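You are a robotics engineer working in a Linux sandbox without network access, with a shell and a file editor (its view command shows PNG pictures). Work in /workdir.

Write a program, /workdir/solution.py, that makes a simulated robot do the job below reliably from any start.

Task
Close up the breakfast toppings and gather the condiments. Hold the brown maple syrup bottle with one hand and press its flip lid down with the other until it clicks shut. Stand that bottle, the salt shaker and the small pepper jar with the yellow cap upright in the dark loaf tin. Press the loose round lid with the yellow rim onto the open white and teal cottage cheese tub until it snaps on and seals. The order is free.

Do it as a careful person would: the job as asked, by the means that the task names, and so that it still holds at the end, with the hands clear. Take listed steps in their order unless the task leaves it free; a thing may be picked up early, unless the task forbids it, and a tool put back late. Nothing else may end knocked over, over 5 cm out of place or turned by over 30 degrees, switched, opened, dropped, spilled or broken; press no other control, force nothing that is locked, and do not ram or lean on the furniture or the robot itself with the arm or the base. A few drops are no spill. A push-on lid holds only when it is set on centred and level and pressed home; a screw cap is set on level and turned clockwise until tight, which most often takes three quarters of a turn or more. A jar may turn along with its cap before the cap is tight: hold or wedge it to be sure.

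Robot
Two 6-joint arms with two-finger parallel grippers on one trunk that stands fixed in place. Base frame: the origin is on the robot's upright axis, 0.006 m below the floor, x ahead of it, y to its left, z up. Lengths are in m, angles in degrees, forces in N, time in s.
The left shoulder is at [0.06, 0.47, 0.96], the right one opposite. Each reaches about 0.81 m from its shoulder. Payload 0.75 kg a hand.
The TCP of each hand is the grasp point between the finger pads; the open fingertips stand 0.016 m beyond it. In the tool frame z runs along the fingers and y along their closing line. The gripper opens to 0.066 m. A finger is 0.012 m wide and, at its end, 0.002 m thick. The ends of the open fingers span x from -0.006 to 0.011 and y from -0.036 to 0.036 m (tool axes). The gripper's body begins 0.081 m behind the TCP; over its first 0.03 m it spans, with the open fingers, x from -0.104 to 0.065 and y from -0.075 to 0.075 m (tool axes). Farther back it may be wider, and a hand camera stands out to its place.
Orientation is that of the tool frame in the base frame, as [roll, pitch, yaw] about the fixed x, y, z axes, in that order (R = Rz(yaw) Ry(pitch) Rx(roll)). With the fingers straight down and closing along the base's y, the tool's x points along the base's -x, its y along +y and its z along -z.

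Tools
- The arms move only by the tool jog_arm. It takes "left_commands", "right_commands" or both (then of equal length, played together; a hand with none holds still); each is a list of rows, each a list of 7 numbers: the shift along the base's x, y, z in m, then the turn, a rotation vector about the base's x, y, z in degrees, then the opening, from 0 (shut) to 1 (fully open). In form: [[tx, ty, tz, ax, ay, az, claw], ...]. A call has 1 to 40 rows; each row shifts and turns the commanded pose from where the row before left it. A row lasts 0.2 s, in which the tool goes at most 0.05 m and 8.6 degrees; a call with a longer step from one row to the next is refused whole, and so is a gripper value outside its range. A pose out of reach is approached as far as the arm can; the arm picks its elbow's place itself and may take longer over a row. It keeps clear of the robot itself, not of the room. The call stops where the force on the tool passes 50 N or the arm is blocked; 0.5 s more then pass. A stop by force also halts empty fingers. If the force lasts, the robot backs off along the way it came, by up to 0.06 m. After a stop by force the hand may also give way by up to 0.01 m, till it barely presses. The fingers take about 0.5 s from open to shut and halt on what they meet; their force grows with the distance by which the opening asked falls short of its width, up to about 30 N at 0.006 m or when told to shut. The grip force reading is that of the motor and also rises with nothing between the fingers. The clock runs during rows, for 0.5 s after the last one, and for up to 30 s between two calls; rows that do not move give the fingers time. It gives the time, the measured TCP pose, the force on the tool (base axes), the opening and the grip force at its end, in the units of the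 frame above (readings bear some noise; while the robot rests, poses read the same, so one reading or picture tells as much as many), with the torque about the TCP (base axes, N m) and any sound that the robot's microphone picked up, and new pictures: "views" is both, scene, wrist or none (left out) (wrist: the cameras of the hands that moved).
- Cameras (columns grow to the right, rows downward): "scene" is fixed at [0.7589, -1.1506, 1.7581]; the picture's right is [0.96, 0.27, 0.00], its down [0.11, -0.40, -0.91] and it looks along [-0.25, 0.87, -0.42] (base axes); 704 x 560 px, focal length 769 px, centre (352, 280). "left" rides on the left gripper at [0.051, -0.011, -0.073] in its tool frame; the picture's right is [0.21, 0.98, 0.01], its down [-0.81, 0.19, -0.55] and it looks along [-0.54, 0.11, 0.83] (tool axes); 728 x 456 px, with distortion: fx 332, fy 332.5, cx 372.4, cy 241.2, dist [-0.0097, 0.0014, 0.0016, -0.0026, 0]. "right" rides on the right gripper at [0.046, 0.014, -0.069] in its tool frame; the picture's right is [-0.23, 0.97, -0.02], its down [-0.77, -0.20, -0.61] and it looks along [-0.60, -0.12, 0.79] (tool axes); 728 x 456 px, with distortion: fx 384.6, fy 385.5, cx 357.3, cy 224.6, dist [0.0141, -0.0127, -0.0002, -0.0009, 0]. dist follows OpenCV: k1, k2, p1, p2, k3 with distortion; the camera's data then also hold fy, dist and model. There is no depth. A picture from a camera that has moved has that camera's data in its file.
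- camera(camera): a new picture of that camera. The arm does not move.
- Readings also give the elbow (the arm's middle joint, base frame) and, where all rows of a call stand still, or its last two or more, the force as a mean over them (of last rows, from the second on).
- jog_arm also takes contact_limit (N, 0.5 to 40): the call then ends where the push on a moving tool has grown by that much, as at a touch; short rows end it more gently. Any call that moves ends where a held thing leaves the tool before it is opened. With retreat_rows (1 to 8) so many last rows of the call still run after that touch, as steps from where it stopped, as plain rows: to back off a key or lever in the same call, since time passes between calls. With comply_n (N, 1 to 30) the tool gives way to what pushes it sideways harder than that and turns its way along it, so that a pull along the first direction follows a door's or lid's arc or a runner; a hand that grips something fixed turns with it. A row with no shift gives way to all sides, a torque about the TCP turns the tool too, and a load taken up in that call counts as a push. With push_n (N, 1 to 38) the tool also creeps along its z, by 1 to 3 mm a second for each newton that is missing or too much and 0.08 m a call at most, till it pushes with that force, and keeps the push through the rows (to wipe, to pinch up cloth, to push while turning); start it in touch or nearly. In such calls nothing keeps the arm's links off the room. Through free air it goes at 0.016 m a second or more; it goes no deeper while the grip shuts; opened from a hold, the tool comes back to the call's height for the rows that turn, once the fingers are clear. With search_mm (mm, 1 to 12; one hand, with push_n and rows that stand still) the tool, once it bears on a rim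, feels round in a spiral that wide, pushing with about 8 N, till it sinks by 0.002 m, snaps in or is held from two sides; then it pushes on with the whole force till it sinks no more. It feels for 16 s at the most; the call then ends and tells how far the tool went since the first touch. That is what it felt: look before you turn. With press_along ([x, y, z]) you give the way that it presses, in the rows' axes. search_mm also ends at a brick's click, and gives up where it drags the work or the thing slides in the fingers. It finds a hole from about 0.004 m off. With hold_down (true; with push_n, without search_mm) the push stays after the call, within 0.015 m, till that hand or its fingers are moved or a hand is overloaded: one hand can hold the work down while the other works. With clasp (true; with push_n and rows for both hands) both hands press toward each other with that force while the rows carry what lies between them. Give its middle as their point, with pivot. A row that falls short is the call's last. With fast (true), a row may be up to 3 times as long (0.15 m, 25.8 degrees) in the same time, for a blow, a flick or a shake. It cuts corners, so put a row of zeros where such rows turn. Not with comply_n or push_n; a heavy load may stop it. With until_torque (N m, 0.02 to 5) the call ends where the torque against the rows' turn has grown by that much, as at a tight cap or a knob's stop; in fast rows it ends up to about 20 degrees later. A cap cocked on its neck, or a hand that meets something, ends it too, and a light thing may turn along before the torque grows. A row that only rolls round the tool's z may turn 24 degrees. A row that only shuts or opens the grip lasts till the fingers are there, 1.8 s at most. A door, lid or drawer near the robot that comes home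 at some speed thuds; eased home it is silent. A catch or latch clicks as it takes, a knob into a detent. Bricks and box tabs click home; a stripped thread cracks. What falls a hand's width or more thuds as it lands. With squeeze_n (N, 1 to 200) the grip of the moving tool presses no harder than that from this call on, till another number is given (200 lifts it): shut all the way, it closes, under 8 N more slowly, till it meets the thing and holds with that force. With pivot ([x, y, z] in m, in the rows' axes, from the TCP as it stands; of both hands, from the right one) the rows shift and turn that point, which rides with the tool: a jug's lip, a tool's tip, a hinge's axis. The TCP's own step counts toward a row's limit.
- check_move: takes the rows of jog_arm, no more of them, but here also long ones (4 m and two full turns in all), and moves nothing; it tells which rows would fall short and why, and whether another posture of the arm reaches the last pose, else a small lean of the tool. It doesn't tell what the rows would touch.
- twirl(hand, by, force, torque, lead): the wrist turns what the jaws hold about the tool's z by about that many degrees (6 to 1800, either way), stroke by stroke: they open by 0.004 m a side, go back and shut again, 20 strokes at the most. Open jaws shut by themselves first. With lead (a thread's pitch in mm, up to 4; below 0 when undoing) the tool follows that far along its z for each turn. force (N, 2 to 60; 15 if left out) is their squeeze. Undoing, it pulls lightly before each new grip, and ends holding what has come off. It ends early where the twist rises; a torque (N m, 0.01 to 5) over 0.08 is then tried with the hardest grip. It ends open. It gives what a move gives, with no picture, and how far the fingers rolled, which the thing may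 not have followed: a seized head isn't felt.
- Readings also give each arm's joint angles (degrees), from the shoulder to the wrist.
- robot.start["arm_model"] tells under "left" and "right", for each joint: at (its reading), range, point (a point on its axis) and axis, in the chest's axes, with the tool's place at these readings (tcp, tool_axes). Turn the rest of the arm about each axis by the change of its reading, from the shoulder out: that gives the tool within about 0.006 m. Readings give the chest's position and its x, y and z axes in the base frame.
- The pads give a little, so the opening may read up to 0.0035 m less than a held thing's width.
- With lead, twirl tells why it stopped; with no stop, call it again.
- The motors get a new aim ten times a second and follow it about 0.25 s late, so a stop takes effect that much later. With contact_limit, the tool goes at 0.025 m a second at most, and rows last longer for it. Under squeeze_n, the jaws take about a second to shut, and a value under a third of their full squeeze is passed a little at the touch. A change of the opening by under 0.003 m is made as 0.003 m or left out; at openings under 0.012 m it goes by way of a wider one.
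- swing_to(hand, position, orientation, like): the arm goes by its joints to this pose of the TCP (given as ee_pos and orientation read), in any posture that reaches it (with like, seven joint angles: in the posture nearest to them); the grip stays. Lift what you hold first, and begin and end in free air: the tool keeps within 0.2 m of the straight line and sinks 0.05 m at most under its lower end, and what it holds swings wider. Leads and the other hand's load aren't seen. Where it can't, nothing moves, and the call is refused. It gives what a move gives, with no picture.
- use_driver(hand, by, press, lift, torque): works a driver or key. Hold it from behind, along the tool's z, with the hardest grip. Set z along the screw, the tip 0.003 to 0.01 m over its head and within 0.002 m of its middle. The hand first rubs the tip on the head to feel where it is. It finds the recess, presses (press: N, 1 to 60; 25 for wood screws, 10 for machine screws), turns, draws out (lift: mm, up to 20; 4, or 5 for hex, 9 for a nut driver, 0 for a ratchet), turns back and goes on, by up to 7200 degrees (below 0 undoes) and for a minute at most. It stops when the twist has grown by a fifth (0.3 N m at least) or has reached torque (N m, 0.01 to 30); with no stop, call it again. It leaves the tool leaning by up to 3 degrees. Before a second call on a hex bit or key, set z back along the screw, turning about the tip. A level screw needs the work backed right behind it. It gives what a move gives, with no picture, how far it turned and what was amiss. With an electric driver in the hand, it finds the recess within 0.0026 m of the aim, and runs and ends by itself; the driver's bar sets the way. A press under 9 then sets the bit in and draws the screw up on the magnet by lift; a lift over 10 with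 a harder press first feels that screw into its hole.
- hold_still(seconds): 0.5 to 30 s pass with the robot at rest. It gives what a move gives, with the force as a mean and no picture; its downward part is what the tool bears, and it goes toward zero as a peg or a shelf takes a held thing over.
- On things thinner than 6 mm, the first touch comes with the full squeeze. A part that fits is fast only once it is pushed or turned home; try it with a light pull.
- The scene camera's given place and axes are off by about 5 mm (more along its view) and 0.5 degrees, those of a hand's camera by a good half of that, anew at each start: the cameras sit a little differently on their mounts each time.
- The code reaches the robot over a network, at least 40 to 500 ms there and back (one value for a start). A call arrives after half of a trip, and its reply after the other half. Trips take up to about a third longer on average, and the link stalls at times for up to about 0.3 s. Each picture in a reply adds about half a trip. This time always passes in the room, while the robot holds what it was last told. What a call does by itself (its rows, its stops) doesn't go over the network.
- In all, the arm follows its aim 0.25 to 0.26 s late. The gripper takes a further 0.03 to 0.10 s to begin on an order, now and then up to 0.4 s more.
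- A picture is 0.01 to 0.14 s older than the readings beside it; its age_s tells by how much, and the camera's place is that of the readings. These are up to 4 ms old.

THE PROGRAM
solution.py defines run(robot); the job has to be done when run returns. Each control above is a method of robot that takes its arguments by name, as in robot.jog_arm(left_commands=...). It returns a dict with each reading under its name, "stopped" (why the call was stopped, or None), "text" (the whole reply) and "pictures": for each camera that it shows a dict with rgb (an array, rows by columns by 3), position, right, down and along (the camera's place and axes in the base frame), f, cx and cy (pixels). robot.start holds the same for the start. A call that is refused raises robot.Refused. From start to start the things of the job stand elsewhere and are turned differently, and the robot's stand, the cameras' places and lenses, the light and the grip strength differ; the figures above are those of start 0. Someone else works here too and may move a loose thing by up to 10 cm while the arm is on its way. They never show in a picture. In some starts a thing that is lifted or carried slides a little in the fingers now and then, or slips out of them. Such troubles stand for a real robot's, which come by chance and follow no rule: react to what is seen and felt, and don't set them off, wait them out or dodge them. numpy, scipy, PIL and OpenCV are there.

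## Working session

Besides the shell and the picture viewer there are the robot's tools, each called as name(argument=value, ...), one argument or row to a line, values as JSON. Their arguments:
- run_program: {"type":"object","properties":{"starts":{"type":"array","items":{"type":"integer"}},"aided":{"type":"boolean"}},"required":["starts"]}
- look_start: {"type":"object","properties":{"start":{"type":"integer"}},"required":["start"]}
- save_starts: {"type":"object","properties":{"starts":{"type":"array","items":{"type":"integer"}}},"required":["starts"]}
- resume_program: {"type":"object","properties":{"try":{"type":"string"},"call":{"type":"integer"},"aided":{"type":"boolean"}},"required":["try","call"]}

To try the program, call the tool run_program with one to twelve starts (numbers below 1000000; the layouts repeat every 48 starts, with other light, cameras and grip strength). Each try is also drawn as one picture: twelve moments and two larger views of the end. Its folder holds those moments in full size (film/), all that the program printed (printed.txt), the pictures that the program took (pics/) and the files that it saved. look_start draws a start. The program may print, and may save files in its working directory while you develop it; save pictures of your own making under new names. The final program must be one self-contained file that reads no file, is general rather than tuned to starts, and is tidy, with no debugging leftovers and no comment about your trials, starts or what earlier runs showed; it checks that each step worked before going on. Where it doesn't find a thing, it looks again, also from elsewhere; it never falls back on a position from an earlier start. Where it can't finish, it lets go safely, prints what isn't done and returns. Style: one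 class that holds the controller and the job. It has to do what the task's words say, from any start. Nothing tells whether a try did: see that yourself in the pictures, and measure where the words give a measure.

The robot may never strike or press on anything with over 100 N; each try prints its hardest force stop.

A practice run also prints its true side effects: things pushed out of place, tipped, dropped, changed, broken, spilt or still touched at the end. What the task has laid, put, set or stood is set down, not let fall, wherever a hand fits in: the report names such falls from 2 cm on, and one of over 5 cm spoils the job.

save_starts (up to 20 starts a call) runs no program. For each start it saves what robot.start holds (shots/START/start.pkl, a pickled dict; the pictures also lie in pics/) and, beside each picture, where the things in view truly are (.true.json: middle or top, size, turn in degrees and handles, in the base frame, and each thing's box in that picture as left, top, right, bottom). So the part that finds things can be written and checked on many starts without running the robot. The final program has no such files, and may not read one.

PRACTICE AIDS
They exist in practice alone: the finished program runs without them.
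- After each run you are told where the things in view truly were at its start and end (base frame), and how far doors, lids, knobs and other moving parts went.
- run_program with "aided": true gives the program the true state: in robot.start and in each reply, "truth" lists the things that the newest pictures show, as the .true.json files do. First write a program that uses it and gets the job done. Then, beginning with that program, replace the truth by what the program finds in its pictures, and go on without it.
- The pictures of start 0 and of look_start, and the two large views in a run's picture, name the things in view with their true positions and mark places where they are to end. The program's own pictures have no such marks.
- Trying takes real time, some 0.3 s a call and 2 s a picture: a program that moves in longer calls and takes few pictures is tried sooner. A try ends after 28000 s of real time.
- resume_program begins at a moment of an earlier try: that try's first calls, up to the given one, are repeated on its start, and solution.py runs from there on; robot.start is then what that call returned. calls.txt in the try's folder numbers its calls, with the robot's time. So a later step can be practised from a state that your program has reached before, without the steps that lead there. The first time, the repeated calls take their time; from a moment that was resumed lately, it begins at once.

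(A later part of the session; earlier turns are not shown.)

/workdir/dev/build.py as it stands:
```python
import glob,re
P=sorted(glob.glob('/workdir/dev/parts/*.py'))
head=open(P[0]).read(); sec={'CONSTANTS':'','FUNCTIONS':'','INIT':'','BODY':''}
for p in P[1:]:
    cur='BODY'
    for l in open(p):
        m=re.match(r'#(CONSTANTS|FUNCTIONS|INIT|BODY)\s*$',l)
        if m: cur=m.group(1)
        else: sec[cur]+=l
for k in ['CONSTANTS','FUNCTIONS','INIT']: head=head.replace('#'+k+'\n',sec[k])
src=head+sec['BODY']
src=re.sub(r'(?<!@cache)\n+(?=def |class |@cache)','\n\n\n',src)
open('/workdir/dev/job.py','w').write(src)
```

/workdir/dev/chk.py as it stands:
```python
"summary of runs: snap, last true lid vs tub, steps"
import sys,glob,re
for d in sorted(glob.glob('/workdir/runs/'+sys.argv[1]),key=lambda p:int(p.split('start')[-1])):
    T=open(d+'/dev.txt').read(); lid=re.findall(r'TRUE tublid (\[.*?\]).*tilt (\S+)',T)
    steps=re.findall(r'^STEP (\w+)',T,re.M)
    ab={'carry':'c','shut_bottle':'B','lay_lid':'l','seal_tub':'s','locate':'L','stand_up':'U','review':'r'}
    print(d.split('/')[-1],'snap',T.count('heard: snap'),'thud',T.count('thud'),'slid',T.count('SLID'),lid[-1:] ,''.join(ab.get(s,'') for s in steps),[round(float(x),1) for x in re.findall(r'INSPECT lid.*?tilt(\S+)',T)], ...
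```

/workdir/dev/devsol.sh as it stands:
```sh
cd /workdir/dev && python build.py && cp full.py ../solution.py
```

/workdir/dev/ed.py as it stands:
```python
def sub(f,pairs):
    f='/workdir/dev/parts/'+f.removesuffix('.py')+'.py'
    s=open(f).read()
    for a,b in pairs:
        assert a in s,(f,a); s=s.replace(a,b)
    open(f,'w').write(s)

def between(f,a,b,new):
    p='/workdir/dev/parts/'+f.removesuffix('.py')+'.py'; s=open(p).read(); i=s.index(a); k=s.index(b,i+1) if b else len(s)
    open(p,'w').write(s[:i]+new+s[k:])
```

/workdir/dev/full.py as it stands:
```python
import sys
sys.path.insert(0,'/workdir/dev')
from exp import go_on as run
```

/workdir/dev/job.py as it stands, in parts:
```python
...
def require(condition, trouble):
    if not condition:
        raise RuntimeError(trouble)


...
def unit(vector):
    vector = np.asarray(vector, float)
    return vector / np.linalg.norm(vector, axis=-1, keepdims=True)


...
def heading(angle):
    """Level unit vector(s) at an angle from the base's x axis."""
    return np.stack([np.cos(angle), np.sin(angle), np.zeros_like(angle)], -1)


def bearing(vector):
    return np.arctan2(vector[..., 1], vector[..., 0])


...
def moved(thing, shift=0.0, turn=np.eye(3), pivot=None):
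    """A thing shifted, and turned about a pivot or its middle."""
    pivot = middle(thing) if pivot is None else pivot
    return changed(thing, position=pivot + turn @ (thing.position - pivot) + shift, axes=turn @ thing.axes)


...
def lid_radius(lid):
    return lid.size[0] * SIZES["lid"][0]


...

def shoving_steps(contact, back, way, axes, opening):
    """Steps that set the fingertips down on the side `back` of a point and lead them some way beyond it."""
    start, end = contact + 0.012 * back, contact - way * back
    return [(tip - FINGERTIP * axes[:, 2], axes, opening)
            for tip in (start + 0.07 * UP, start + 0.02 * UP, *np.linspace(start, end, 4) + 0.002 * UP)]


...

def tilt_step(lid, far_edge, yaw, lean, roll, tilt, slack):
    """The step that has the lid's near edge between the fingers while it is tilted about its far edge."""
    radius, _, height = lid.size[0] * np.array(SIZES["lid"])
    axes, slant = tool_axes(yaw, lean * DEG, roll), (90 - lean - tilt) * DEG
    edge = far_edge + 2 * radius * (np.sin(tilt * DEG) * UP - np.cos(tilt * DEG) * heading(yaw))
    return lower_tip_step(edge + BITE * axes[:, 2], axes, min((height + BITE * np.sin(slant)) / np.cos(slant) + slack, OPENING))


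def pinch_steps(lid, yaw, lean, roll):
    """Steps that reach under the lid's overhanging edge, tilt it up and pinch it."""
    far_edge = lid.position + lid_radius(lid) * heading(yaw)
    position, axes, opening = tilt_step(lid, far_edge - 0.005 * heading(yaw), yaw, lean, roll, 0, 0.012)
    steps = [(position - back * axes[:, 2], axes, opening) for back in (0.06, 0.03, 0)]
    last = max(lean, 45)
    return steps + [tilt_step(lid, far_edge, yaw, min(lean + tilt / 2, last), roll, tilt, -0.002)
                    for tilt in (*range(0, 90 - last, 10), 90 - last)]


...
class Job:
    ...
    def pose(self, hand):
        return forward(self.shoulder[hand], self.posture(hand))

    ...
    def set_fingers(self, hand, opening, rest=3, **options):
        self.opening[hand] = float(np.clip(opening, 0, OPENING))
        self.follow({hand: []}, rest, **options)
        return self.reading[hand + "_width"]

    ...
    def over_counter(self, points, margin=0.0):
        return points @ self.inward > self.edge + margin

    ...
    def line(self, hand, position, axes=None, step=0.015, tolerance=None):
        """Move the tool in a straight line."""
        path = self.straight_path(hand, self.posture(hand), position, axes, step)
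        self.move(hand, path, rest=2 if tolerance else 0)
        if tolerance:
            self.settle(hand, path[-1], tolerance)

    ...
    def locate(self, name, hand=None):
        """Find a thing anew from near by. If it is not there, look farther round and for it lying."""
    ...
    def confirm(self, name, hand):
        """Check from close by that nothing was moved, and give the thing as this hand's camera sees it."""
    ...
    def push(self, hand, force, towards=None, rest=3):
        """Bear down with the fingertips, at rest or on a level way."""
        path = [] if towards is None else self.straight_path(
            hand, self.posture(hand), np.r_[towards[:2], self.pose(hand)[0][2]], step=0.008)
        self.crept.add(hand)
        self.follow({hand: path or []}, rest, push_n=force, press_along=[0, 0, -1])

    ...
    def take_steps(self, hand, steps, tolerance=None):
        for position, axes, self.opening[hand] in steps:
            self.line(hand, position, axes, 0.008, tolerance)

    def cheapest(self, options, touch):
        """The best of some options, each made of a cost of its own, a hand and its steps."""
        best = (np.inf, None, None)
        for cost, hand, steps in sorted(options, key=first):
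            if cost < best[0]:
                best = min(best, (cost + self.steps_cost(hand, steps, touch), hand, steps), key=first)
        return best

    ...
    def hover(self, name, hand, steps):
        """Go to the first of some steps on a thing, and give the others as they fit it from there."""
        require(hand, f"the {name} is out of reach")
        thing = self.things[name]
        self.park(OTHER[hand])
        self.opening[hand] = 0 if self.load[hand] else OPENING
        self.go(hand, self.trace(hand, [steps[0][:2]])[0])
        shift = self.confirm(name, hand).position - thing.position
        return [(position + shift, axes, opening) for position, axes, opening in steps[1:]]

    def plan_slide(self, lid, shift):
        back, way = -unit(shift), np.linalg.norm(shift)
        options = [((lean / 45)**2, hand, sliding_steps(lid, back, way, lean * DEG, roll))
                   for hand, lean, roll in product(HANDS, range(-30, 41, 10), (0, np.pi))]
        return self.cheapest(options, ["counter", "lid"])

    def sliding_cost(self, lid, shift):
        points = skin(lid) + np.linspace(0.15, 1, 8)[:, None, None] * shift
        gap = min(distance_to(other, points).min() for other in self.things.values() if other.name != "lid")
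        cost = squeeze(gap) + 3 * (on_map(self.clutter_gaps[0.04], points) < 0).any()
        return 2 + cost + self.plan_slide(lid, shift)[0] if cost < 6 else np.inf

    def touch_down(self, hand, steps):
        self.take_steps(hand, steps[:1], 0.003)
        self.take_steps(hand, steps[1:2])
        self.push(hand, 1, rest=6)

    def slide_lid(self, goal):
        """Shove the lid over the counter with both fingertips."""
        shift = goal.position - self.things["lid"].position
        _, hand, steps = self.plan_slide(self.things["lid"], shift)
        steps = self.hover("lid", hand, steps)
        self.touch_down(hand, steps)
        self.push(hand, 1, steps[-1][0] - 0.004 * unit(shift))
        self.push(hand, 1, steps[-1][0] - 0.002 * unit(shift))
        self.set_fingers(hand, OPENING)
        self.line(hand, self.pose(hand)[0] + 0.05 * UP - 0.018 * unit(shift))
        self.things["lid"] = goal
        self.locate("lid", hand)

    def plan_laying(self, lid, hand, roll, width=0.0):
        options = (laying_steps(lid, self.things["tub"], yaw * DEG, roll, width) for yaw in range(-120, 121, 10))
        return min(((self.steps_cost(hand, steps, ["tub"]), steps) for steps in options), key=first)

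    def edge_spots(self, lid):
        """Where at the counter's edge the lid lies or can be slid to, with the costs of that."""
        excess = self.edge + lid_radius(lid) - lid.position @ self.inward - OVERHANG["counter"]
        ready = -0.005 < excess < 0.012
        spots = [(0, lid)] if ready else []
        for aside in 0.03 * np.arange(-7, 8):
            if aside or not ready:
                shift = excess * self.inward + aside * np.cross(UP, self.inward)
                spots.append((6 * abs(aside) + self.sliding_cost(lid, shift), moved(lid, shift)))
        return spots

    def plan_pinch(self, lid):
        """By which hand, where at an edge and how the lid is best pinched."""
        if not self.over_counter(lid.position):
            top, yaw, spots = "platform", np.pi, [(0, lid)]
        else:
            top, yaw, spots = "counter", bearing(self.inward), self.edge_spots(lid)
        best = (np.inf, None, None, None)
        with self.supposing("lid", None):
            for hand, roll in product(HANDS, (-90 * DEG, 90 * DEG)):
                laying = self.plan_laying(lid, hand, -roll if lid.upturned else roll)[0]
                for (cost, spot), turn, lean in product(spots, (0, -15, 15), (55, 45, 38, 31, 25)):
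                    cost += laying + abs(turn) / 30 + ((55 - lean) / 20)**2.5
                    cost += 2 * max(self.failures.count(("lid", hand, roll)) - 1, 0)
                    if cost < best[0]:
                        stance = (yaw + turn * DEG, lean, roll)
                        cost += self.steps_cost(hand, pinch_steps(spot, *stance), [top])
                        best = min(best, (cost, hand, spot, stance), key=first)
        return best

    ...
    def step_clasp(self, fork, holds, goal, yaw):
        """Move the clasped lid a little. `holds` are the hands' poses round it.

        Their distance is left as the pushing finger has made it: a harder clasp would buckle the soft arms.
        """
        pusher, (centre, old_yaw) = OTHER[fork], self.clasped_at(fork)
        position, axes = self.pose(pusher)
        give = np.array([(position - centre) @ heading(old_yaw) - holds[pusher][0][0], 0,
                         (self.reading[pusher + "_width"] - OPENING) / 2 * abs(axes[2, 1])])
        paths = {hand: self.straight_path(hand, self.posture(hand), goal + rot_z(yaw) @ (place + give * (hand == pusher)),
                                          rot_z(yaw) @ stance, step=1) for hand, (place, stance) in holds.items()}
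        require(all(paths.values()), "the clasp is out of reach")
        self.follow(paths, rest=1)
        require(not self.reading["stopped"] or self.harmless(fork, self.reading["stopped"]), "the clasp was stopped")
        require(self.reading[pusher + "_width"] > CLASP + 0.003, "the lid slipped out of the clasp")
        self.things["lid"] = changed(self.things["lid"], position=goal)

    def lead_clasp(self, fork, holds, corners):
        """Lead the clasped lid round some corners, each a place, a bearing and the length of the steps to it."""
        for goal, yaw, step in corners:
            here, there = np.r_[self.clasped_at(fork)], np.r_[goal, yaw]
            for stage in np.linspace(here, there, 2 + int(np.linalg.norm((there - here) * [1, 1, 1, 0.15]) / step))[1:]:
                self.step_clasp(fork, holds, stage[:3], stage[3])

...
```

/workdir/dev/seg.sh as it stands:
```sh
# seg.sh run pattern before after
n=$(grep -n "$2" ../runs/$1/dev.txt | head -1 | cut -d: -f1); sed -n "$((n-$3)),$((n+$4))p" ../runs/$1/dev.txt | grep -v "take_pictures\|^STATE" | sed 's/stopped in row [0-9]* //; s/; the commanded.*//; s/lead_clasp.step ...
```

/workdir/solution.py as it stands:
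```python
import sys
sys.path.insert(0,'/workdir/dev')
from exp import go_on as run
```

resume_program(
  try="067_start1069",
  call=136,
  aided=true,
)

```text
start 1069: the program ran to its end; ended at 841 s after 259 calls; force stops 0; side effects: yoghurt/cap is still touched; picture: runs/069_start1069/film.png
truly, at the start (base frame, m): maple flavor bottle middle [0.294, 0.184, 0.869], turned 65.0 degrees; maple flavor bottle flip lid middle [0.263, 0.198, 0.956], turned to 142.1 degrees (shut 0.0, open 150.0); loaf tin top [0.487, 0.174, 0.796], turned -37.0 degrees; spice jar middle [0.393, 0.363, 0.838], turned 119.0 degrees; salt shaker middle [0.243, -0.048, 0.834], turned -157.0 degrees; dairy tub middle [0.42, -0.169, 0.843], turned 94.0 degrees; lid middle [0.393, 0.363, 0.879], turned 119.0 degrees; lid middle [0.305, -0.136, 0.796], turned -59.0 degrees; loaf tin middle [0.487, 0.174, 0.824], turned -37.0 degrees; cereal bowl middle [0.583, -0.201, 0.821], turned -68.0 degrees
truly, at the end (base frame, m): maple flavor bottle middle [0.457, 0.197, 0.873], turned -37.0 degrees; maple flavor bottle flip lid middle [0.457, 0.196, 0.954], turned to -0.0 degrees (shut 0.0, open 150.0); spice jar middle [0.495, 0.14, 0.842], turned 176.0 degrees; salt shaker middle [0.537, 0.137, 0.837], turned -174.0 degrees; dairy tub middle [0.377, -0.133, 0.843], turned 93.0 degrees; lid middle [0.123, -0.119, 0.837], turned 76.0 degrees; lid middle [0.495, 0.14, 0.883], turned 176.0 degrees; cereal bowl middle [0.583, -0.201, 0.821], turned -68.0 degrees; loaf tin middle [0.487, 0.174, 0.824], turned -37.0 degrees
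truly, parts that move: maple flavor bottle flip lid turns from 0 (shut) to 150 (open) degrees: 142.1 at the start, -0 to 142.1 on the way, -0 at the end; kitchen scale tare button slides from 0 (shut) to 2 (open) mm: -0 at the start, -0 to -0 on the way, -0 at the end
Trouble: something was moved
Trouble: the lid slipped out of the clasp
Trouble: the clasped lid did not get to its goal
Trouble: the fingers missed the lid
Trouble: the fingers missed the lid
Trouble: a move fell short: out of reach
Trouble: a move fell short: out of reach
Trouble: a move fell short: out of reach
Trouble: a move fell short: out of reach
gave up (dev)
```

```bash
cd /workdir/dev && sh seg.sh 069_start1069 "TROUBLE" 0 26 200; echo ...; grep -n "STEP\|TROUBLE\|PLAN\|LOCATED" ../runs/069_start1069/dev.txt | grep -v "let_go\|ease_off" | sed -n 8,34p | cut -c1-150
```

```text
TROUBLE RuntimeError('something was moved')
STEP lead_clasp ['right']
  #181 407.4 step_clasp l2 [0.38, -0.115, 0.9355] F[0.8, -2.0, 5.2] w0.0211 1.5 r2 [0.402, -0.2075, 0.9284] F[13.4, 2.7, -0.6] w0.0594 1.3  
      TRUE tublid [0.389, -0.165, 0.918] by [ 0. -1. -3.] tilt 2 yaw -36.0 
CLASPED z 0.917 true [ 1. -1. -4.] tilt 2 w 0.0211 1.5
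  #182 408.9 step_clasp l2 [0.3771, -0.1112, 0.9273] F[13.5, -22.2, -2.7] w0.0175 1.4 r2 [0.3951, -0.2056, 0.9302] F[19.9, 7.9, -0.5] w0.059 1.6  
      TRUE tublid [0.385, -0.162, 0.916] by [-4.  3. -2.] tilt 9 yaw -39.0 
TROUBLE RuntimeError('the lid slipped out of the clasp')
STEP ease_off ['left']
  #183 410.3 attempt/ease_off/set_fingers l3 [0.3792, -0.1118, 0.9311] F[14.8, -22.9, -1.0] w0.0255 0.0  
      TRUE tublid [0.421, -0.286, 0.797] by [  36. -124. -119.] tilt 179 yaw 76.0 
  #184 412.3 attempt/ease_off/line l7 [0.3717, -0.0898, 0.9633] F[11.0, -20.2, -1.0] w0.0255 0.1  
  #185 413.1 lay_lid/clasp_lid/set_fingers l1 [0.3717, -0.0895, 0.9631] F[12.9, -21.4, -2.2] w0.0255 0.2  
STEP ease_off ['right']
  #186 414.6 attempt/ease_off/set_fingers r3 [0.3911, -0.2011, 0.93] F[17.7, 9.4, 0.1] w0.0657 0.0  
  #187 416.6 attempt/ease_off/line r7 [0.3941, -0.2107, 0.9662] F[-1.7, 0.4, -10.2] w0.0657 0.0  
  #188 417.4 lay_lid/clasp_lid/set_fingers r1 [0.394, -0.2109, 0.9666] F[-0.8, 0.8, -10.9] w0.0657 0.0  
TROUBLE RuntimeError('the clasped lid did not get to its goal')
STEP let_go ['left']
  #189 418.2 attempt/let_go/relax l1 [0.3716, -0.0892, 0.9627] F[9.1, -15.6, 0.6] w0.0255 0.0  
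STEP let_go ['right']
  #190 419.0 attempt/let_go/relax r1 [0.3939, -0.2121, 0.967] F[-0.6, 0.4, -3.5] w0.0657 0.0  
STEP locate ['tub']
  #191 424.7 look_at/park/go l25 [0.2771, 0.4649, 1.2438] F[8.0, -2.1, 9.3] w0.0255 0.1  
  #192 427.8 locate/look_at/go r12 [0.3307, -0.0798, 0.9919] F[2.4, 3.8, 7.8] w0.0657 0.1  
...
114:STEP lead_clasp ['right']
120:TROUBLE RuntimeError('the lid slipped out of the clasp')
130:TROUBLE RuntimeError('the clasped lid did not get to its goal')
136:STEP locate ['tub']
142:LOCATED tub [ 0.3761 -0.1334  0.7911] yaw0 tilt0.0 fit0.55/0.63 s1.5 shift [ 0.6 -1.5  0. ]
144:STEP locate ['lid']
155:LOCATED lid [ 0.4201 -0.2871  0.7911] yaw0 tilt0.0 fit0.76/0.80 s2.6 shift [  31.9 -122.9 -126.1]
157:STEP lay_lid []
158:PINCHPLAN 174.1 left [ 0.2346 -0.1387  0.7911] [-14.5  25.   90. ]
159:CLASPPLAN 13.0 [-0.1039  0.06    0.    ] -57
160:CLASPPLAN to 6.2 [ 0.1618 -0.12    0.833 ] -56
177:LOCATED lid [ 0.3142 -0.2288  0.7911] yaw0 tilt0.0 fit0.81/0.80 s2.8 shift [-1.9 -1.7 -0. ]
179:STEP lay_lid []
180:PINCHPLAN 147.2 left [ 0.2343 -0.1094  0.7911] [ 0.5 25.  90. ]
181:CLASPPLAN 7.2 [0. 0. 0.] -57
182:CLASPPLAN to 6.2 [ 0.1618 -0.12    0.833 ] -56
199:STEP bring []
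337:LOCATED lid [ 0.1587 -0.1165  0.833 ] yaw0 tilt0.0 fit0.81/0.80 s3.0 shift [-3.1  3.5  0. ]
339:STEP lay_lid []
340:PINCHPLAN 1.4 right [ 0.1587 -0.1165  0.833 ] [195.  38.  90.]
362:TROUBLE RuntimeError('the fingers missed the lid')
368:STEP locate ['lid']
373:LOCATED lid [ 0.1397 -0.12    0.833 ] yaw0 tilt0.0 fit0.83/0.80 s3.0 shift [-19.   -3.6   0. ]
375:STEP lay_lid []
376:PINCHPLAN 1.0 right [ 0.1397 -0.12    0.833 ] [180.  38. -90.]
398:TROUBLE RuntimeError('the fingers missed the lid')
404:STEP locate ['lid']
```

```bash
cd /workdir/dev && sed -n 318,362p ../runs/069_start1069/dev.txt | cut -c1-210 | grep -v take_pictures
```

```text
CLASPED z 0.837 true [ 1. -1.  1.] tilt 178 w 0.0369 2.8
  #272 574.5 lead_clasp/step_clasp/step_clasp l2 [0.1455, -0.0815, 0.8555] F[-3.7, 24.3, 4.8] w0.0367 2.6 r2 [0.1844, -0.1555, 0.8537] F[6.3, -4.3, 8.3] w0.0598 2.4  ["right hand out of reach, approached as far
      TRUE tublid [0.163, -0.121, 0.841] by [ 0.  0. -1.] tilt 176 yaw 69.0 
CLASPED z 0.833 true [ 1. -1.  4.] tilt 176 w 0.0367 2.6
STEP ease_off ['left']
  #273 575.9 attempt/ease_off/set_fingers l3 [0.1468, -0.0841, 0.858] F[-2.1, 15.3, 5.3] w0.0451 0.4  
  #274 577.8 attempt/ease_off/line l7 [0.1427, -0.0707, 0.867] F[1.0, 7.5, -0.3] w0.0449 0.0 stopped in row 5 (right hand): the held thing left the tool; the commanded pose is now the measured one ['stopped in 
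      TRUE tublid [0.16, -0.117, 0.837] by [-2.  4. -4.] tilt 180 yaw 67.0 
  #275 579.4 attempt/ease_off/line l5 [0.1337, -0.0633, 0.8835] F[0.8, -16.4, -7.2] w0.0449 0.0  
  #276 580.2 lay_lid/clasp_lid/set_fingers l1 [0.1337, -0.063, 0.8834] F[1.2, -15.3, -7.2] w0.0449 0.1  
STEP ease_off ['right']
  #277 581.6 attempt/ease_off/set_fingers r3 [0.1809, -0.1536, 0.8542] F[-3.6, -3.3, -0.7] w0.0657 0.1  
  #278 583.6 attempt/ease_off/line r7 [0.188, -0.1658, 0.8884] F[-1.9, 0.0, -11.9] w0.0657 0.2  
  #279 584.4 lay_lid/clasp_lid/set_fingers r1 [0.188, -0.1659, 0.8885] F[-2.0, 0.4, -11.7] w0.0657 0.2  
  #280 591.1 look_at/park/go l30 [0.2736, 0.4615, 1.2363] F[1.5, -2.1, -7.1] w0.0449 0.1  
  #281 595.6 locate/look_at/go r19 [0.0989, -0.1251, 0.9747] F[0.8, -14.7, -5.4] w0.0657 0.1  
  #283 601.1 locate/look_at/go r19 [0.2384, -0.1217, 0.9587] F[-12.5, -10.5, -3.1] w0.0657 0.2  
LOCATED lid [ 0.1587 -0.1165  0.833 ] yaw0 tilt0.0 fit0.81/0.80 s3.0 shift [-3.1  3.5  0. ]
STATE at call 284 cpu 14
STEP lay_lid []
PINCHPLAN 1.4 right [ 0.1587 -0.1165  0.833 ] [195.  38.  90.]
  #285 609.5 pinch_lid/hover/go r32 [0.2218, -0.1019, 0.8898] F[-10.9, -17.0, 1.0] w0.0657 0.0  
CONFIRM lid [ 0.1587 -0.1165  0.833 ] yaw0 tilt0.0 fit0.81/0.80 s3.0 shift [0. 0. 0.]
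  #287 612.4 pinch_lid/take_steps/line r6 [0.2045, -0.1028, 0.8632] F[4.4, 4.7, 5.5] w0.0497 0.1  
  #288 613.6 take_steps/line/settle r3 [0.2027, -0.1025, 0.8646] F[-1.7, -2.4, 3.1] w0.0497 0.1  
  #289 614.9 take_steps/line/settle r3 [0.2025, -0.1028, 0.8648] F[-1.3, -2.6, 3.1] w0.0497 0.2  
  #290 616.1 take_steps/line/settle r3 [0.2032, -0.1042, 0.8651] F[-2.9, -3.9, 2.8] w0.0497 0.0  
  #291 617.9 pinch_lid/take_steps/line r6 [0.1876, -0.1108, 0.8404] F[10.6, 15.7, -4.6] w0.0497 0.0  
  #292 619.1 take_steps/line/settle r3 [0.1858, -0.1095, 0.8406] F[11.1, 16.6, -5.4] w0.0497 0.1  
  #293 620.4 pinch_lid/take_steps/line r1 [0.1844, -0.1095, 0.838] F[-4.4, -5.7, 3.2] w0.0357 0.1  
  #294 621.6 pinch_lid/take_steps/line r3 [0.1897, -0.1065, 0.8484] F[-11.3, -16.6, 2.3] w0.0227 0.1  
      TRUE tublid [0.151, -0.119, 0.841] by [-8. -1.  4.] tilt 176 yaw 69.0 
  #295 622.6 pinch_lid/take_steps/line r2 [0.188, -0.1091, 0.8605] F[-5.2, -4.9, -7.9] w0.0157 0.0  
      TRUE tublid [0.145, -0.122, 0.847] by [-6. -3.  6.] tilt 167 yaw 69.0 
  #296 623.6 pinch_lid/take_steps/line r2 [0.1858, -0.1105, 0.8728] F[10.2, 16.6, -6.1] w0.0117 0.1  
      TRUE tublid [0.141, -0.123, 0.853] by [-4. -1.  6.] tilt 159 yaw 70.0 
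  #297 624.9 pinch_lid/take_steps/line r3 [0.1756, -0.1119, 0.8879] F[9.9, 14.6, -6.8] w0.0123 0.3  
      TRUE tublid [0.134, -0.123, 0.856] by [-7.  0.  3.] tilt 153 yaw 74.0 
  #298 625.7 pinch_lid/take_steps/line r1 [0.1705, -0.1123, 0.8924] F[10.5, 17.6, -6.3] w0.0066 0.0  
      TRUE tublid [0.141, -0.121, 0.837] by [  7.   2. -19.] tilt 180 yaw 71.0 
  #299 627.2 lay_lid/pinch_lid/set_fingers r3 [0.1697, -0.1132, 0.8929] F[11.2, 17.5, -4.1] w0.0 18.6  
TROUBLE RuntimeError('the fingers missed the lid')
```

```bash
cd /workdir/dev && cat > /tmp/e.py <<'E'
from ed import *
between('80_lid','''    def edge_spots''','''        best = (np.inf, None, None, None)''','''    def edge_spots(self, lid, top, inward, edge):
        """Where at the edge of a top the lid lies or can be slid to, with the costs of that."""
        excess = edge + lid_radius(lid) - lid.position @ inward - OVERHANG[top]
        ready = BITE + 0.001 - OVERHANG[top] < excess < 0.012
        spots = [(0, lid)] if ready else []
        for aside in 0.03 * np.arange(-7, 8) if top == "counter" else [0]:
            if aside or not ready:
                shift = excess * inward + aside * np.cross(UP, inward)
                spots.append((6 * abs(aside) + self.sliding_cost(lid, shift), moved(lid, shift)))
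        return spots

    def plan_pinch(self, lid):
        """By which hand, where at an edge and how the lid is best pinched."""
        if self.over_counter(lid.position):
            top, inward, edge = "counter", self.inward, self.edge
        else:
            top, inward, edge = "platform", heading(np.pi), -PLATFORM_FRONT
        spots = self.edge_spots(lid, top, inward, edge)
''')
sub('80_lid',[('stance = (yaw + turn * DEG','stance = (bearing(inward) + turn * DEG'),
('return self.cheapest(options, ["counter", "lid"])','return self.cheapest(options, ["counter", "platform", "lid"])'),
('''    last = max(lean, 45)
''','''    last, slack = max(lean, 45), 0.005 if lid.upturned else -0.002
'''),('roll, tilt, -0.002)','roll, tilt, slack)'),
('CLASP + 0.003','CLASP + 0.001'),
('2 + int(np.linalg.norm((there - here) * [1, 1, 1, 0.15]) / step))','1 + round(np.linalg.norm((there - here) * [1, 1, 1, 0.15]) / step))')])
E
PYTHONPATH=.:$PYTHONPATH python /tmp/e.py && sh devsol.sh; grep -B1 "STEP lay_lid" ../runs/069_start1069/dev.txt | grep STATE; echo /workdir/runs/069_start1069/s$(grep -B1 "STEP lay_lid" ../runs/069_start1069/dev.txt | grep STATE | sed -n 5p | cut -d' ' -f4).pkl | tee resume.txt; tail -3 ../runs/069_start1069/calls.txt | cut -c1-100; grep "#" ../runs/069_start1069/dev.txt | tail -1 | cut -c1-60
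```

```text
STATE at call 136 cpu 0
STATE at call 205 cpu 7
STATE at call 218 cpu 10
STATE at call 284 cpu 14
STATE at call 305 cpu 15
STATE at call 327 cpu 16
STATE at call 348 cpu 18
STATE at call 362 cpu 20
STATE at call 375 cpu 21
STATE at call 388 cpu 22
/workdir/runs/069_start1069/s305.pkl
393 839.3 s jog_arm
394 840.5 s jog_arm
395 841.3 s jog_arm
  #395 841.3 pinch_lid/take_steps/line r6 [0.1755, -0.1196, 
```

resume_program(
  try="069_start1069",
  call=305,
  aided=true,
)

```text
start 1069: the program ran to its end; ended at 2417 s after 962 calls; force stops 0; side effects: yoghurt/cap is still touched; picture: runs/070_start1069/film.png
truly, at the start (base frame, m): maple flavor bottle middle [0.294, 0.184, 0.869], turned 65.0 degrees; maple flavor bottle flip lid middle [0.263, 0.198, 0.956], turned to 142.1 degrees (shut 0.0, open 150.0); loaf tin top [0.487, 0.174, 0.796], turned -37.0 degrees; spice jar middle [0.393, 0.363, 0.838], turned 119.0 degrees; salt shaker middle [0.243, -0.048, 0.834], turned -157.0 degrees; dairy tub middle [0.42, -0.169, 0.843], turned 94.0 degrees; lid middle [0.393, 0.363, 0.879], turned 119.0 degrees; lid middle [0.305, -0.136, 0.796], turned -59.0 degrees; loaf tin middle [0.487, 0.174, 0.824], turned -37.0 degrees; cereal bowl middle [0.583, -0.201, 0.821], turned -68.0 degrees
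truly, at the end (base frame, m): maple flavor bottle middle [0.457, 0.197, 0.873], turned -37.0 degrees; maple flavor bottle flip lid middle [0.457, 0.196, 0.954], turned to -0.0 degrees (shut 0.0, open 150.0); loaf tin top [0.487, 0.174, 0.796], turned -37.0 degrees; spice jar middle [0.495, 0.14, 0.842], turned 176.0 degrees; salt shaker middle [0.537, 0.137, 0.837], turned -174.0 degrees; dairy tub middle [0.377, -0.133, 0.843], turned 93.0 degrees; flour ramekin middle [0.394, -0.407, 0.813], turned -32.0 degrees
truly, parts that move: maple flavor bottle flip lid turns from 0 (shut) to 150 (open) degrees: 142.1 at the start, -0 to 142.1 on the way, -0 at the end; kitchen scale tare button slides from 0 (shut) to 2 (open) mm: -0 at the start, -0 to -0 on the way, -0 at the end; island right drawer slides from 0 (shut) to 370 (open) mm: 0 at the start, 0 to 0 on the way, 0 at the end; island middle drawer slides from 0 (shut) to 370 (open) mm: 0 at the start, 0 to 0 on the way, 0 at the end
Not done: seal the tub with its lid
```

```bash
cd /workdir/dev && python chk.py '070*'; grep -v "take_pictures\|look_at\|settle\|STATE" ../runs/070_start1069/dev.txt | cut -c1-170 | head -70
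```

```text
070_start1069 snap 0 thud 0 slid 0 [] llllllllllllllllllllllllrllllllllllllllllllllllllrllllllllllllllllllllllllr [] [] []
STEP <lambda> []
STEP lay_lid []
PINCHPLAN 3.5 right [ 0.1618 -0.12    0.833 ] [195.  38.  90.]
  #306 650.7 slide_lid/hover/go r40 [0.0913, -0.1133, 0.9539] F[-0.7, 3.0, 8.2] w0.066 0.1  
  #307 651.9 slide_lid/hover/go r3 [0.0903, -0.1137, 0.9187] F[-0.4, 3.1, 8.0] w0.066 0.1  
CONFIRM lid [ 0.1385 -0.1213  0.833 ] yaw0 tilt0.0 fit0.83/0.80 s3.0 shift [-1.2 -1.2  0. ]
  #309 655.2 touch_down/take_steps/line r8 [0.0893, -0.113, 0.8712] F[-0.9, 3.6, 6.8] w0.059 0.0  
  #310 656.4 touch_down/take_steps/line r3 [0.0883, -0.1138, 0.8553] F[-0.3, 4.6, 7.6] w0.059 0.1  
  #311 657.4 slide_lid/touch_down/push r6 [0.0883, -0.1138, 0.8552] F[0.2, 3.9, 6.9] w0.059 0.1  ["right hand out of reach, approached as far as the arm can: row 2 (row 2
  #312 658.2 lay_lid/slide_lid/push r7 [0.0884, -0.1142, 0.8536] F[-1.9, 2.8, 6.6] w0.059 0.0  ["right hand out of reach, approached as far as the arm can: row 1 (row 1: 
  #313 659.0 lay_lid/slide_lid/push r7 [0.09, -0.1145, 0.8524] F[-1.5, 1.2, 6.6] w0.059 0.0  ["right hand out of reach, approached as far as the arm can: row 1 (row 1: th
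  #314 660.2 lay_lid/slide_lid/set_fingers r3 [0.0906, -0.1147, 0.8518] F[-0.4, 5.3, 6.1] w0.066 0.0  
  #315 661.8 lay_lid/slide_lid/line r4 [0.0751, -0.118, 0.8938] F[1.0, -0.1, -9.0] w0.066 0.2  
LOCATED lid [ 0.1393 -0.1212  0.833 ] yaw0 tilt0.0 fit0.84/0.80 s3.0 shift [-22.4  -1.2   0. ]
STEP lay_lid []
PINCHPLAN 3.6 right [ 0.1618 -0.1212  0.833 ] [195.  38.  90.]
  #320 674.7 slide_lid/hover/go r18 [0.091, -0.1169, 0.9225] F[0.5, 3.1, 7.4] w0.066 0.1  
CONFIRM lid [ 0.1381 -0.1214  0.833 ] yaw0 tilt0.0 fit0.84/0.80 s3.0 shift [-1.2 -0.2  0. ]
  #322 678.1 touch_down/take_steps/line r9 [0.0876, -0.1147, 0.8706] F[1.3, 4.4, 8.0] w0.059 0.0  
  #323 679.3 touch_down/take_steps/line r3 [0.0869, -0.1143, 0.8553] F[-1.6, 3.9, 7.1] w0.059 0.1  
  #324 680.3 slide_lid/touch_down/push r6 [0.0868, -0.1142, 0.8551] F[-1.1, 4.0, 6.7] w0.059 0.0  ["right hand out of reach, approached as far as the arm can: row 2 (row 
  #325 681.1 lay_lid/slide_lid/push r7 [0.0874, -0.1139, 0.8542] F[-0.5, 3.9, 7.0] w0.059 0.1  ["right hand out of reach, approached as far as the arm can: row 1 (row 1: 
  #326 681.9 lay_lid/slide_lid/push r8 [0.0895, -0.1138, 0.8532] F[-0.7, 3.2, 6.1] w0.059 0.2  ["right hand out of reach, approached as far as the arm can: row 1 (row 1: 
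  #327 683.3 lay_lid/slide_lid/set_fingers r3 [0.0896, -0.1141, 0.8527] F[-0.7, 2.9, 6.9] w0.066 0.1  
  #328 684.7 lay_lid/slide_lid/line r4 [0.0754, -0.1182, 0.8944] F[0.5, -0.9, -9.8] w0.066 0.0  
LOCATED lid [ 0.1393 -0.1215  0.833 ] yaw0 tilt0.0 fit0.84/0.80 s3.0 shift [-22.5  -0.2   0. ]
STEP lay_lid []
PINCHPLAN 3.6 right [ 0.1618 -0.1215  0.833 ] [195.  38.  90.]
  #333 699.5 slide_lid/hover/go r24 [0.0911, -0.1142, 0.9211] F[1.0, 2.8, 8.0] w0.066 0.1  
CONFIRM lid [ 0.1384 -0.121   0.833 ] yaw0 tilt0.0 fit0.84/0.80 s3.0 shift [-0.9  0.5  0. ]
  #335 702.9 touch_down/take_steps/line r9 [0.0897, -0.1144, 0.8709] F[1.1, 3.6, 6.8] w0.059 0.1  
  #336 704.1 touch_down/take_steps/line r3 [0.0871, -0.1143, 0.8554] F[1.2, 3.4, 6.9] w0.059 0.1  
  #337 705.3 slide_lid/touch_down/push r6 [0.0865, -0.114, 0.8537] F[0.4, 1.4, 6.7] w0.059 0.2  ["right hand out of reach, approached as far as the arm can: row 3 (row 3:
  #338 706.1 lay_lid/slide_lid/push r7 [0.0866, -0.1138, 0.8532] F[-0.9, 2.2, 6.1] w0.059 0.1  ["right hand out of reach, approached as far as the arm can: row 1 (row 1: 
  #339 706.9 lay_lid/slide_lid/push r8 [0.0866, -0.1138, 0.8532] F[0.2, 2.4, 7.0] w0.059 0.1  ["right hand out of reach, approached as far as the arm can: row 1 (row 1: t
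  #340 708.3 lay_lid/slide_lid/set_fingers r3 [0.0875, -0.1139, 0.8527] F[1.0, 4.1, 6.6] w0.066 0.1  
  #341 709.8 lay_lid/slide_lid/line r4 [0.0724, -0.1172, 0.8928] F[0.2, -1.6, -10.5] w0.066 0.1  
LOCATED lid [ 0.1394 -0.1213  0.833 ] yaw0 tilt0.0 fit0.86/0.80 s3.0 shift [-22.4   0.1   0. ]
STEP lay_lid []
PINCHPLAN 3.6 right [ 0.1618 -0.1213  0.833 ] [195.  38.  90.]
  #346 721.7 slide_lid/hover/go r15 [0.0909, -0.1132, 0.9227] F[2.0, 17.4, 0.1] w0.066 0.1  
CONFIRM lid [ 0.1384 -0.1208  0.833 ] yaw0 tilt0.0 fit0.86/0.80 s3.0 shift [-1.   0.5  0. ]
  #348 725.2 touch_down/take_steps/line r9 [0.0884, -0.1144, 0.8727] F[-0.2, 3.8, 8.2] w0.059 0.0  
  #349 726.4 touch_down/take_steps/line r3 [0.0875, -0.1136, 0.8556] F[2.8, 3.8, 6.3] w0.059 0.1  
  #350 727.4 slide_lid/touch_down/push r6 [0.0873, -0.114, 0.855] F[2.4, 4.0, 7.1] w0.059 0.0  ["right hand out of reach, approached as far as the arm can: row 2 (row 2: 
  #351 728.2 lay_lid/slide_lid/push r7 [0.0874, -0.1141, 0.8535] F[0.3, 0.6, 5.8] w0.059 0.1  ["right hand out of reach, approached as far as the arm can: row 1 (row 1: t
  #352 729.0 lay_lid/slide_lid/push r8 [0.0883, -0.1144, 0.8521] F[-1.1, -1.1, 4.6] w0.059 0.1  ["right hand out of reach, approached as far as the arm can: row 1 (row 1:
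  #353 730.4 lay_lid/slide_lid/set_fingers r3 [0.0885, -0.1147, 0.8513] F[-1.6, -6.6, 3.3] w0.066 0.0  
  #354 731.8 lay_lid/slide_lid/line r4 [0.0735, -0.1171, 0.8934] F[1.4, -1.5, -10.2] w0.066 0.0  
LOCATED lid [ 0.1395 -0.1213  0.833 ] yaw0 tilt0.0 fit0.84/0.80 s3.0 shift [-22.3   0.    0. ]
STEP lay_lid []
PINCHPLAN 3.6 right [ 0.1618 -0.1213  0.833 ] [195.  38.  90.]
  #359 744.6 slide_lid/hover/go r19 [0.0911, -0.115, 0.9204] F[0.6, 2.9, 7.7] w0.066 0.2  
CONFIRM lid [ 0.1385 -0.1215  0.833 ] yaw0 tilt0.0 fit0.84/0.80 s3.0 shift [-0.9 -0.2  0. ]
  #361 748.1 touch_down/take_steps/line r9 [0.0888, -0.1147, 0.8715] F[0.8, 3.6, 7.3] w0.059 0.3  
  #362 749.3 touch_down/take_steps/line r3 [0.0871, -0.1139, 0.855] F[0.6, 4.0, 6.1] w0.059 0.2  
  #363 750.1 slide_lid/touch_down/push r6 [0.0871, -0.1138, 0.8548] F[0.8, 3.9, 8.0] w0.059 0.0  ["right hand out of reach, approached as far as the arm can: row 1 (row 1
  #364 750.9 lay_lid/slide_lid/push r7 [0.087, -0.1143, 0.8539] F[-0.4, 3.6, 6.5] w0.059 0.1  ["right hand out of reach, approached as far as the arm can: row 1 (row 1: t
  #365 751.8 lay_lid/slide_lid/push r8 [0.088, -0.1146, 0.8525] F[-1.1, 0.0, 5.9] w0.059 0.2  ["right hand out of reach, approached as far as the arm can: row 1 (row 1: t
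  #366 753.2 lay_lid/slide_lid/set_fingers r3 [0.0883, -0.1149, 0.8512] F[-1.4, -4.1, 3.5] w0.066 0.0  
  #367 754.6 lay_lid/slide_lid/line r4 [0.0739, -0.1176, 0.8942] F[0.5, -1.7, -10.6] w0.066 0.2  
LOCATED lid [ 0.1394 -0.1212  0.833 ] yaw0 tilt0.0 fit0.81/0.80 s3.0 shift [-22.4   0.    0. ]
STEP lay_lid []
PINCHPLAN 3.6 right [ 0.1618 -0.1212  0.833 ] [195.  38.  90.]
  #372 766.9 slide_lid/hover/go r17 [0.0911, -0.1162, 0.9235] F[0.8, 2.9, 7.8] w0.066 0.1  
CONFIRM lid [ 0.1383 -0.121   0.833 ] yaw0 tilt0.0 fit0.81/0.80 s3.0 shift [-1.   0.2  0. ]
  #374 770.4 touch_down/take_steps/line r9 [0.0881, -0.1129, 0.8707] F[-0.6, 4.8, 6.3] w0.059 0.1  
  #375 771.6 touch_down/take_steps/line r3 [0.0869, -0.1135, 0.8555] F[0.1, 4.6, 7.3] w0.059 0.0  
  #376 772.6 slide_lid/touch_down/push r6 [0.0869, -0.1135, 0.8554] F[-1.1, 3.0, 8.0] w0.059 0.1  ["right hand out of reach, approached as far as the arm can: row 2 (row 
  #377 773.5 lay_lid/slide_lid/push r7 [0.0878, -0.1137, 0.8532] F[-0.5, 3.4, 6.8] w0.059 0.1  ["right hand out of reach, approached as far as the arm can: row 1 (row 1: 
```

```bash
cd /workdir/dev && cat > /tmp/e.py <<'E'
from ed import *
between('80_lid','''    def slide_lid''','''    def plan_laying''','''    def slide_lid(self, goal):
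        """Shove the lid with both fingertips, which glide on the counter but keep off the robot's platform."""
        shift = goal.position - self.things["lid"].position
        _, hand, steps = self.plan_slide(self.things["lid"], shift)
        steps = self.hover("lid", hand, steps)
        if self.over_counter(goal.position):
            self.touch_down(hand, steps)
            for short in (0.004, 0.002):
                self.push(hand, 1, steps[-1][0] - short * unit(shift))
        else:
            self.take_steps(hand, shifted(steps, 0.004 * UP), 0.003)
        self.set_fingers(hand, OPENING)
        self.line(hand, self.pose(hand)[0] + 0.05 * UP - 0.018 * unit(shift))
        self.things["lid"] = goal
        self.locate("lid", hand)
        require((goal.position - self.things["lid"].position) @ shift < 0.8 * shift @ shift, "the lid did not slide")

''')
sub('80_lid',[('''        shift = self.confirm(name, hand).position - thing.position
        return [(position + shift, axes, opening) for position, axes, opening in steps[1:]]
''','''        return shifted(steps[1:], self.confirm(name, hand).position - thing.position)
'''),('''def shoving_steps(''','''def shifted(steps, shift):
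    return [(position + shift, axes, opening) for position, axes, opening in steps]


def shoving_steps(''')])
E
PYTHONPATH=.:$PYTHONPATH python /tmp/e.py && sh devsol.sh
```

```text
(no output)
```

resume_program(
  try="069_start1069",
  call=305,
  aided=true,
)

```text
start 1069: the program ran to its end; ended at 924 s after 121 calls; force stops 0; side effects: none; picture: runs/071_start1069/film.png
truly, at the start (base frame, m): maple flavor bottle middle [0.294, 0.184, 0.869], turned 65.0 degrees; maple flavor bottle flip lid middle [0.263, 0.198, 0.956], turned to 142.1 degrees (shut 0.0, open 150.0); loaf tin top [0.487, 0.174, 0.796], turned -37.0 degrees; spice jar middle [0.393, 0.363, 0.838], turned 119.0 degrees; salt shaker middle [0.243, -0.048, 0.834], turned -157.0 degrees; dairy tub middle [0.42, -0.169, 0.843], turned 94.0 degrees; lid middle [0.393, 0.363, 0.879], turned 119.0 degrees; lid middle [0.305, -0.136, 0.796], turned -59.0 degrees; loaf tin middle [0.487, 0.174, 0.824], turned -37.0 degrees; cereal bowl middle [0.583, -0.201, 0.821], turned -68.0 degrees
truly, at the end (base frame, m): maple flavor bottle middle [0.457, 0.197, 0.873], turned -37.0 degrees; maple flavor bottle flip lid middle [0.457, 0.196, 0.954], turned to -0.0 degrees (shut 0.0, open 150.0); spice jar middle [0.495, 0.14, 0.842], turned 176.0 degrees; salt shaker middle [0.537, 0.137, 0.837], turned -174.0 degrees; dairy tub middle [0.377, -0.133, 0.843], turned 93.0 degrees; flour ramekin middle [0.394, -0.407, 0.813], turned -32.0 degrees
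truly, parts that move: maple flavor bottle flip lid turns from 0 (shut) to 150 (open) degrees: 142.1 at the start, -0 to 142.1 on the way, -0 at the end
All done.
```

```bash
cd /workdir/dev && python chk.py '071*'; grep "STEP\|TROUBLE\|PLAN\|LOCATED\|TRUE\|INSPECT" ../runs/071_start1069/dev.txt | grep -v let_go | cut -c1-130 | head -40
```

```text
071_start1069 snap 1 thud 0 slid 0 [('[0.377, -0.133, 0.893]', '0')] llsssssr [9.8, 8.0, 4.6, 0.4, 0.1] [] []
STEP <lambda> []
STEP lay_lid []
PINCHPLAN 3.5 right [ 0.1618 -0.12    0.833 ] [195.  38.  90.]
      TRUE tublid [0.15, -0.121, 0.837] by [10.  1.  0.] tilt 180 yaw 69.0 
      TRUE tublid [0.162, -0.122, 0.837] by [12. -1.  0.] tilt 180 yaw 68.0 
LOCATED lid [ 0.1615 -0.1213  0.833 ] yaw0 tilt0.0 fit0.81/0.80 s3.0 shift [-0.3 -1.2  0. ]
STEP lay_lid []
PINCHPLAN 1.5 right [ 0.1615 -0.1213  0.833 ] [195.  38.  90.]
      TRUE tublid [0.154, -0.125, 0.842] by [-8. -3.  5.] tilt 174 yaw 69.0 
      TRUE tublid [0.152, -0.126, 0.849] by [-2. -1.  7.] tilt 165 yaw 70.0 
      TRUE tublid [0.146, -0.128, 0.854] by [-6. -2.  5.] tilt 158 yaw 71.0 
      TRUE tublid [0.14, -0.129, 0.862] by [-6. -1.  8.] tilt 146 yaw 74.0 
      TRUE tublid [0.137, -0.129, 0.864] by [-3.  0.  2.] tilt 141 yaw 76.0 
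      TRUE tublid [0.136, -0.13, 0.866] by [-1. -1.  2.] tilt 139 yaw 77.0 
      TRUE tublid [0.134, -0.131, 0.892] by [-2. -1. 26.] tilt 137 yaw 78.0 
      TRUE tublid [0.392, -0.14, 0.952] by [258.  -9.  60.] tilt 32 yaw 102.0 
      TRUE tublid [0.393, -0.14, 0.909] by [  1.   0. -43.] tilt 31 yaw 103.0 
      TRUE tublid [0.393, -0.139, 0.907] by [ 0.  1. -2.] tilt 31 yaw 103.0 
      TRUE tublid [0.395, -0.137, 0.909] by [2. 2. 2.] tilt 31 yaw 104.0 
      TRUE tublid [0.398, -0.139, 0.895] by [  3.  -2. -14.] tilt 10 yaw 108.0 
STEP seal_tub []
INSPECT lid [ 0.3965 -0.1386  0.89  ] yaw0 tilt9.8 fit0.75/0.80 s2.9 tub [ 0.3766 -0.1331  0.7911] yaw0 tilt0.0 fit0.53/0.63 s2.0 
      TRUE tublid [0.39, -0.135, 0.905] by [-8.  4. 10.] tilt 26 yaw 105.0 
      TRUE tublid [0.388, -0.131, 0.896] by [-2.  4. -9.] tilt 8 yaw 101.0 
STEP seal_tub []
INSPECT lid [ 0.3866 -0.1309  0.8911] yaw-0 tilt8.0 fit0.76/0.80 s2.9 tub [ 0.3763 -0.1328  0.7911] yaw0 tilt0.0 fit0.43/0.63 s1.0
      TRUE tublid [0.377, -0.136, 0.896] by [-11.  -5.   0.] tilt 4 yaw 108.0 
STEP seal_tub []
INSPECT lid [ 0.3756 -0.1355  0.8912] yaw0 tilt4.6 fit0.79/0.80 s3.0 tub [ 0.3754 -0.1324  0.7911] yaw0 tilt0.0 fit0.48/0.63 s1.0 
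      TRUE tublid [0.377, -0.133, 0.893] by [ 0.  3. -3.] tilt 0 yaw 108.0 
STEP seal_tub []
INSPECT lid [ 0.3758 -0.1326  0.8883] yaw0 tilt0.4 fit0.79/0.80 s3.0 tub [ 0.3754 -0.1324  0.7911] yaw0 tilt0.0 fit0.48/0.63 s1.0 
STEP seal_tub []
INSPECT lid [ 0.3755 -0.1327  0.8875] yaw0 tilt0.1 fit0.78/0.80 s3.0 tub [ 0.3722 -0.1308  0.7911] yaw0 tilt0.0 fit0.43/0.63 s1.7 
STEP review []
STEP park ['left']
STEP park ['right']
```

```bash
cd /workdir/dev && echo /workdir/runs/067_start1053/s126.pkl > resume.txt
```

```text
(no output)
```

resume_program(
  try="067_start1053",
  call=126,
  aided=true,
)

```text
start 1053: the program ran to its end; ended at 766 s after 191 calls; force stops 0; side effects: none; picture: runs/072_start1053/film.png
truly, at the start (base frame, m): maple flavor bottle middle [0.341, 0.095, 0.882], turned 145.0 degrees; maple flavor bottle flip lid middle [0.324, 0.072, 0.977], turned to 115.8 degrees (shut 0.0, open 150.0); loaf tin top [0.579, 0.119, 0.808], turned 37.0 degrees; spice jar middle [0.363, 0.001, 0.851], turned 99.0 degrees; salt shaker middle [0.429, 0.328, 0.843], turned -70.0 degrees; dairy tub middle [0.511, -0.158, 0.855], turned -103.0 degrees; lid middle [0.363, 0.001, 0.893], turned 99.0 degrees; lid middle [0.373, -0.209, 0.808], turned -94.0 degrees; loaf tin middle [0.579, 0.119, 0.837], turned 37.0 degrees; cereal bowl middle [0.539, -0.314, 0.838], turned -54.0 degrees
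truly, at the end (base frame, m): maple flavor bottle middle [0.535, 0.09, 0.886], turned 97.0 degrees; maple flavor bottle flip lid middle [0.535, 0.09, 0.969], turned to -0.0 degrees (shut 0.0, open 150.0); spice jar middle [0.581, 0.119, 0.855], turned 93.0 degrees; salt shaker middle [0.629, 0.153, 0.847], turned -171.0 degrees; dairy tub middle [0.511, -0.157, 0.855], turned -103.0 degrees; flour ramekin middle [0.317, -0.494, 0.826], turned -75.0 degrees
truly, parts that move: maple flavor bottle flip lid turns from 0 (shut) to 150 (open) degrees: 115.8 at the start, -0 to 115.8 on the way, -0 at the end; island middle drawer slides from 0 (shut) to 377 (open) mm: 0 at the start, 0 to 0 on the way, 0 at the end
Trouble: the lid slipped out of the clasp
Trouble: the lid slipped out of the clasp
Trouble: the clasped lid did not get to its goal
All done.
```

```bash
cd /workdir/dev && echo /workdir/runs/067_start1102/s142.pkl > resume.txt
```

```text
(no output)
```

resume_program(
  try="067_start1102",
  call=142,
  aided=true,
)

```text
start 1102: the program ran to its end; ended at 1001 s after 319 calls; force stops 0; side effects: none; picture: runs/073_start1102/film.png
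truly, at the start (base frame, m): maple flavor bottle middle [0.328, 0.316, 0.897], turned 144.0 degrees; maple flavor bottle flip lid middle [0.31, 0.291, 0.99], turned to 124.9 degrees (shut 0.0, open 150.0); loaf tin top [0.506, 0.051, 0.822], turned 131.0 degrees; spice jar middle [0.325, -0.002, 0.866], turned -112.0 degrees; salt shaker middle [0.315, -0.085, 0.859], turned 30.0 degrees; dairy tub middle [0.393, -0.267, 0.87], turned 73.0 degrees; lid middle [0.325, -0.002, 0.908], turned -112.0 degrees; lid middle [0.29, -0.183, 0.823], turned -106.0 degrees; loaf tin middle [0.506, 0.051, 0.852], turned 131.0 degrees; cereal bowl middle [0.552, -0.289, 0.849], turned -72.0 degrees
truly, at the end (base frame, m): maple flavor bottle middle [0.471, 0.086, 0.901], turned -178.0 degrees; maple flavor bottle flip lid middle [0.471, 0.087, 0.984], turned to -0.0 degrees (shut 0.0, open 150.0); loaf tin top [0.506, 0.051, 0.822], turned 131.0 degrees; spice jar middle [0.509, 0.046, 0.87], turned -159.0 degrees; salt shaker middle [0.542, -0.003, 0.863], turned -60.0 degrees; dairy tub middle [0.393, -0.267, 0.87], turned 73.0 degrees; lid middle [0.393, -0.267, 0.921], turned -175.0 degrees; flour ramekin middle [0.354, -0.512, 0.84], turned -48.0 degrees
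truly, parts that move: maple flavor bottle flip lid turns from 0 (shut) to 150 (open) degrees: 124.9 at the start, -0 to 124.9 on the way, -0 at the end; island middle drawer slides from 0 (shut) to 378 (open) mm: 0 at the start, 0 to 0 on the way, 0 at the end; island left drawer slides from 0 (shut) to 378 (open) mm: 0 at the start, 0 to 0 on the way, 0 at the end; island right drawer slides from 0 (shut) to 378 (open) mm: 0 at the start, 0 to 0 on the way, 0 at the end
Trouble: a move fell short: stopped in row 18 (right hand): the held thing left the tool; the commanded pose is now the measured one
Trouble: a move fell short: out of reach
Trouble: the fingers missed the lid
All done.
```

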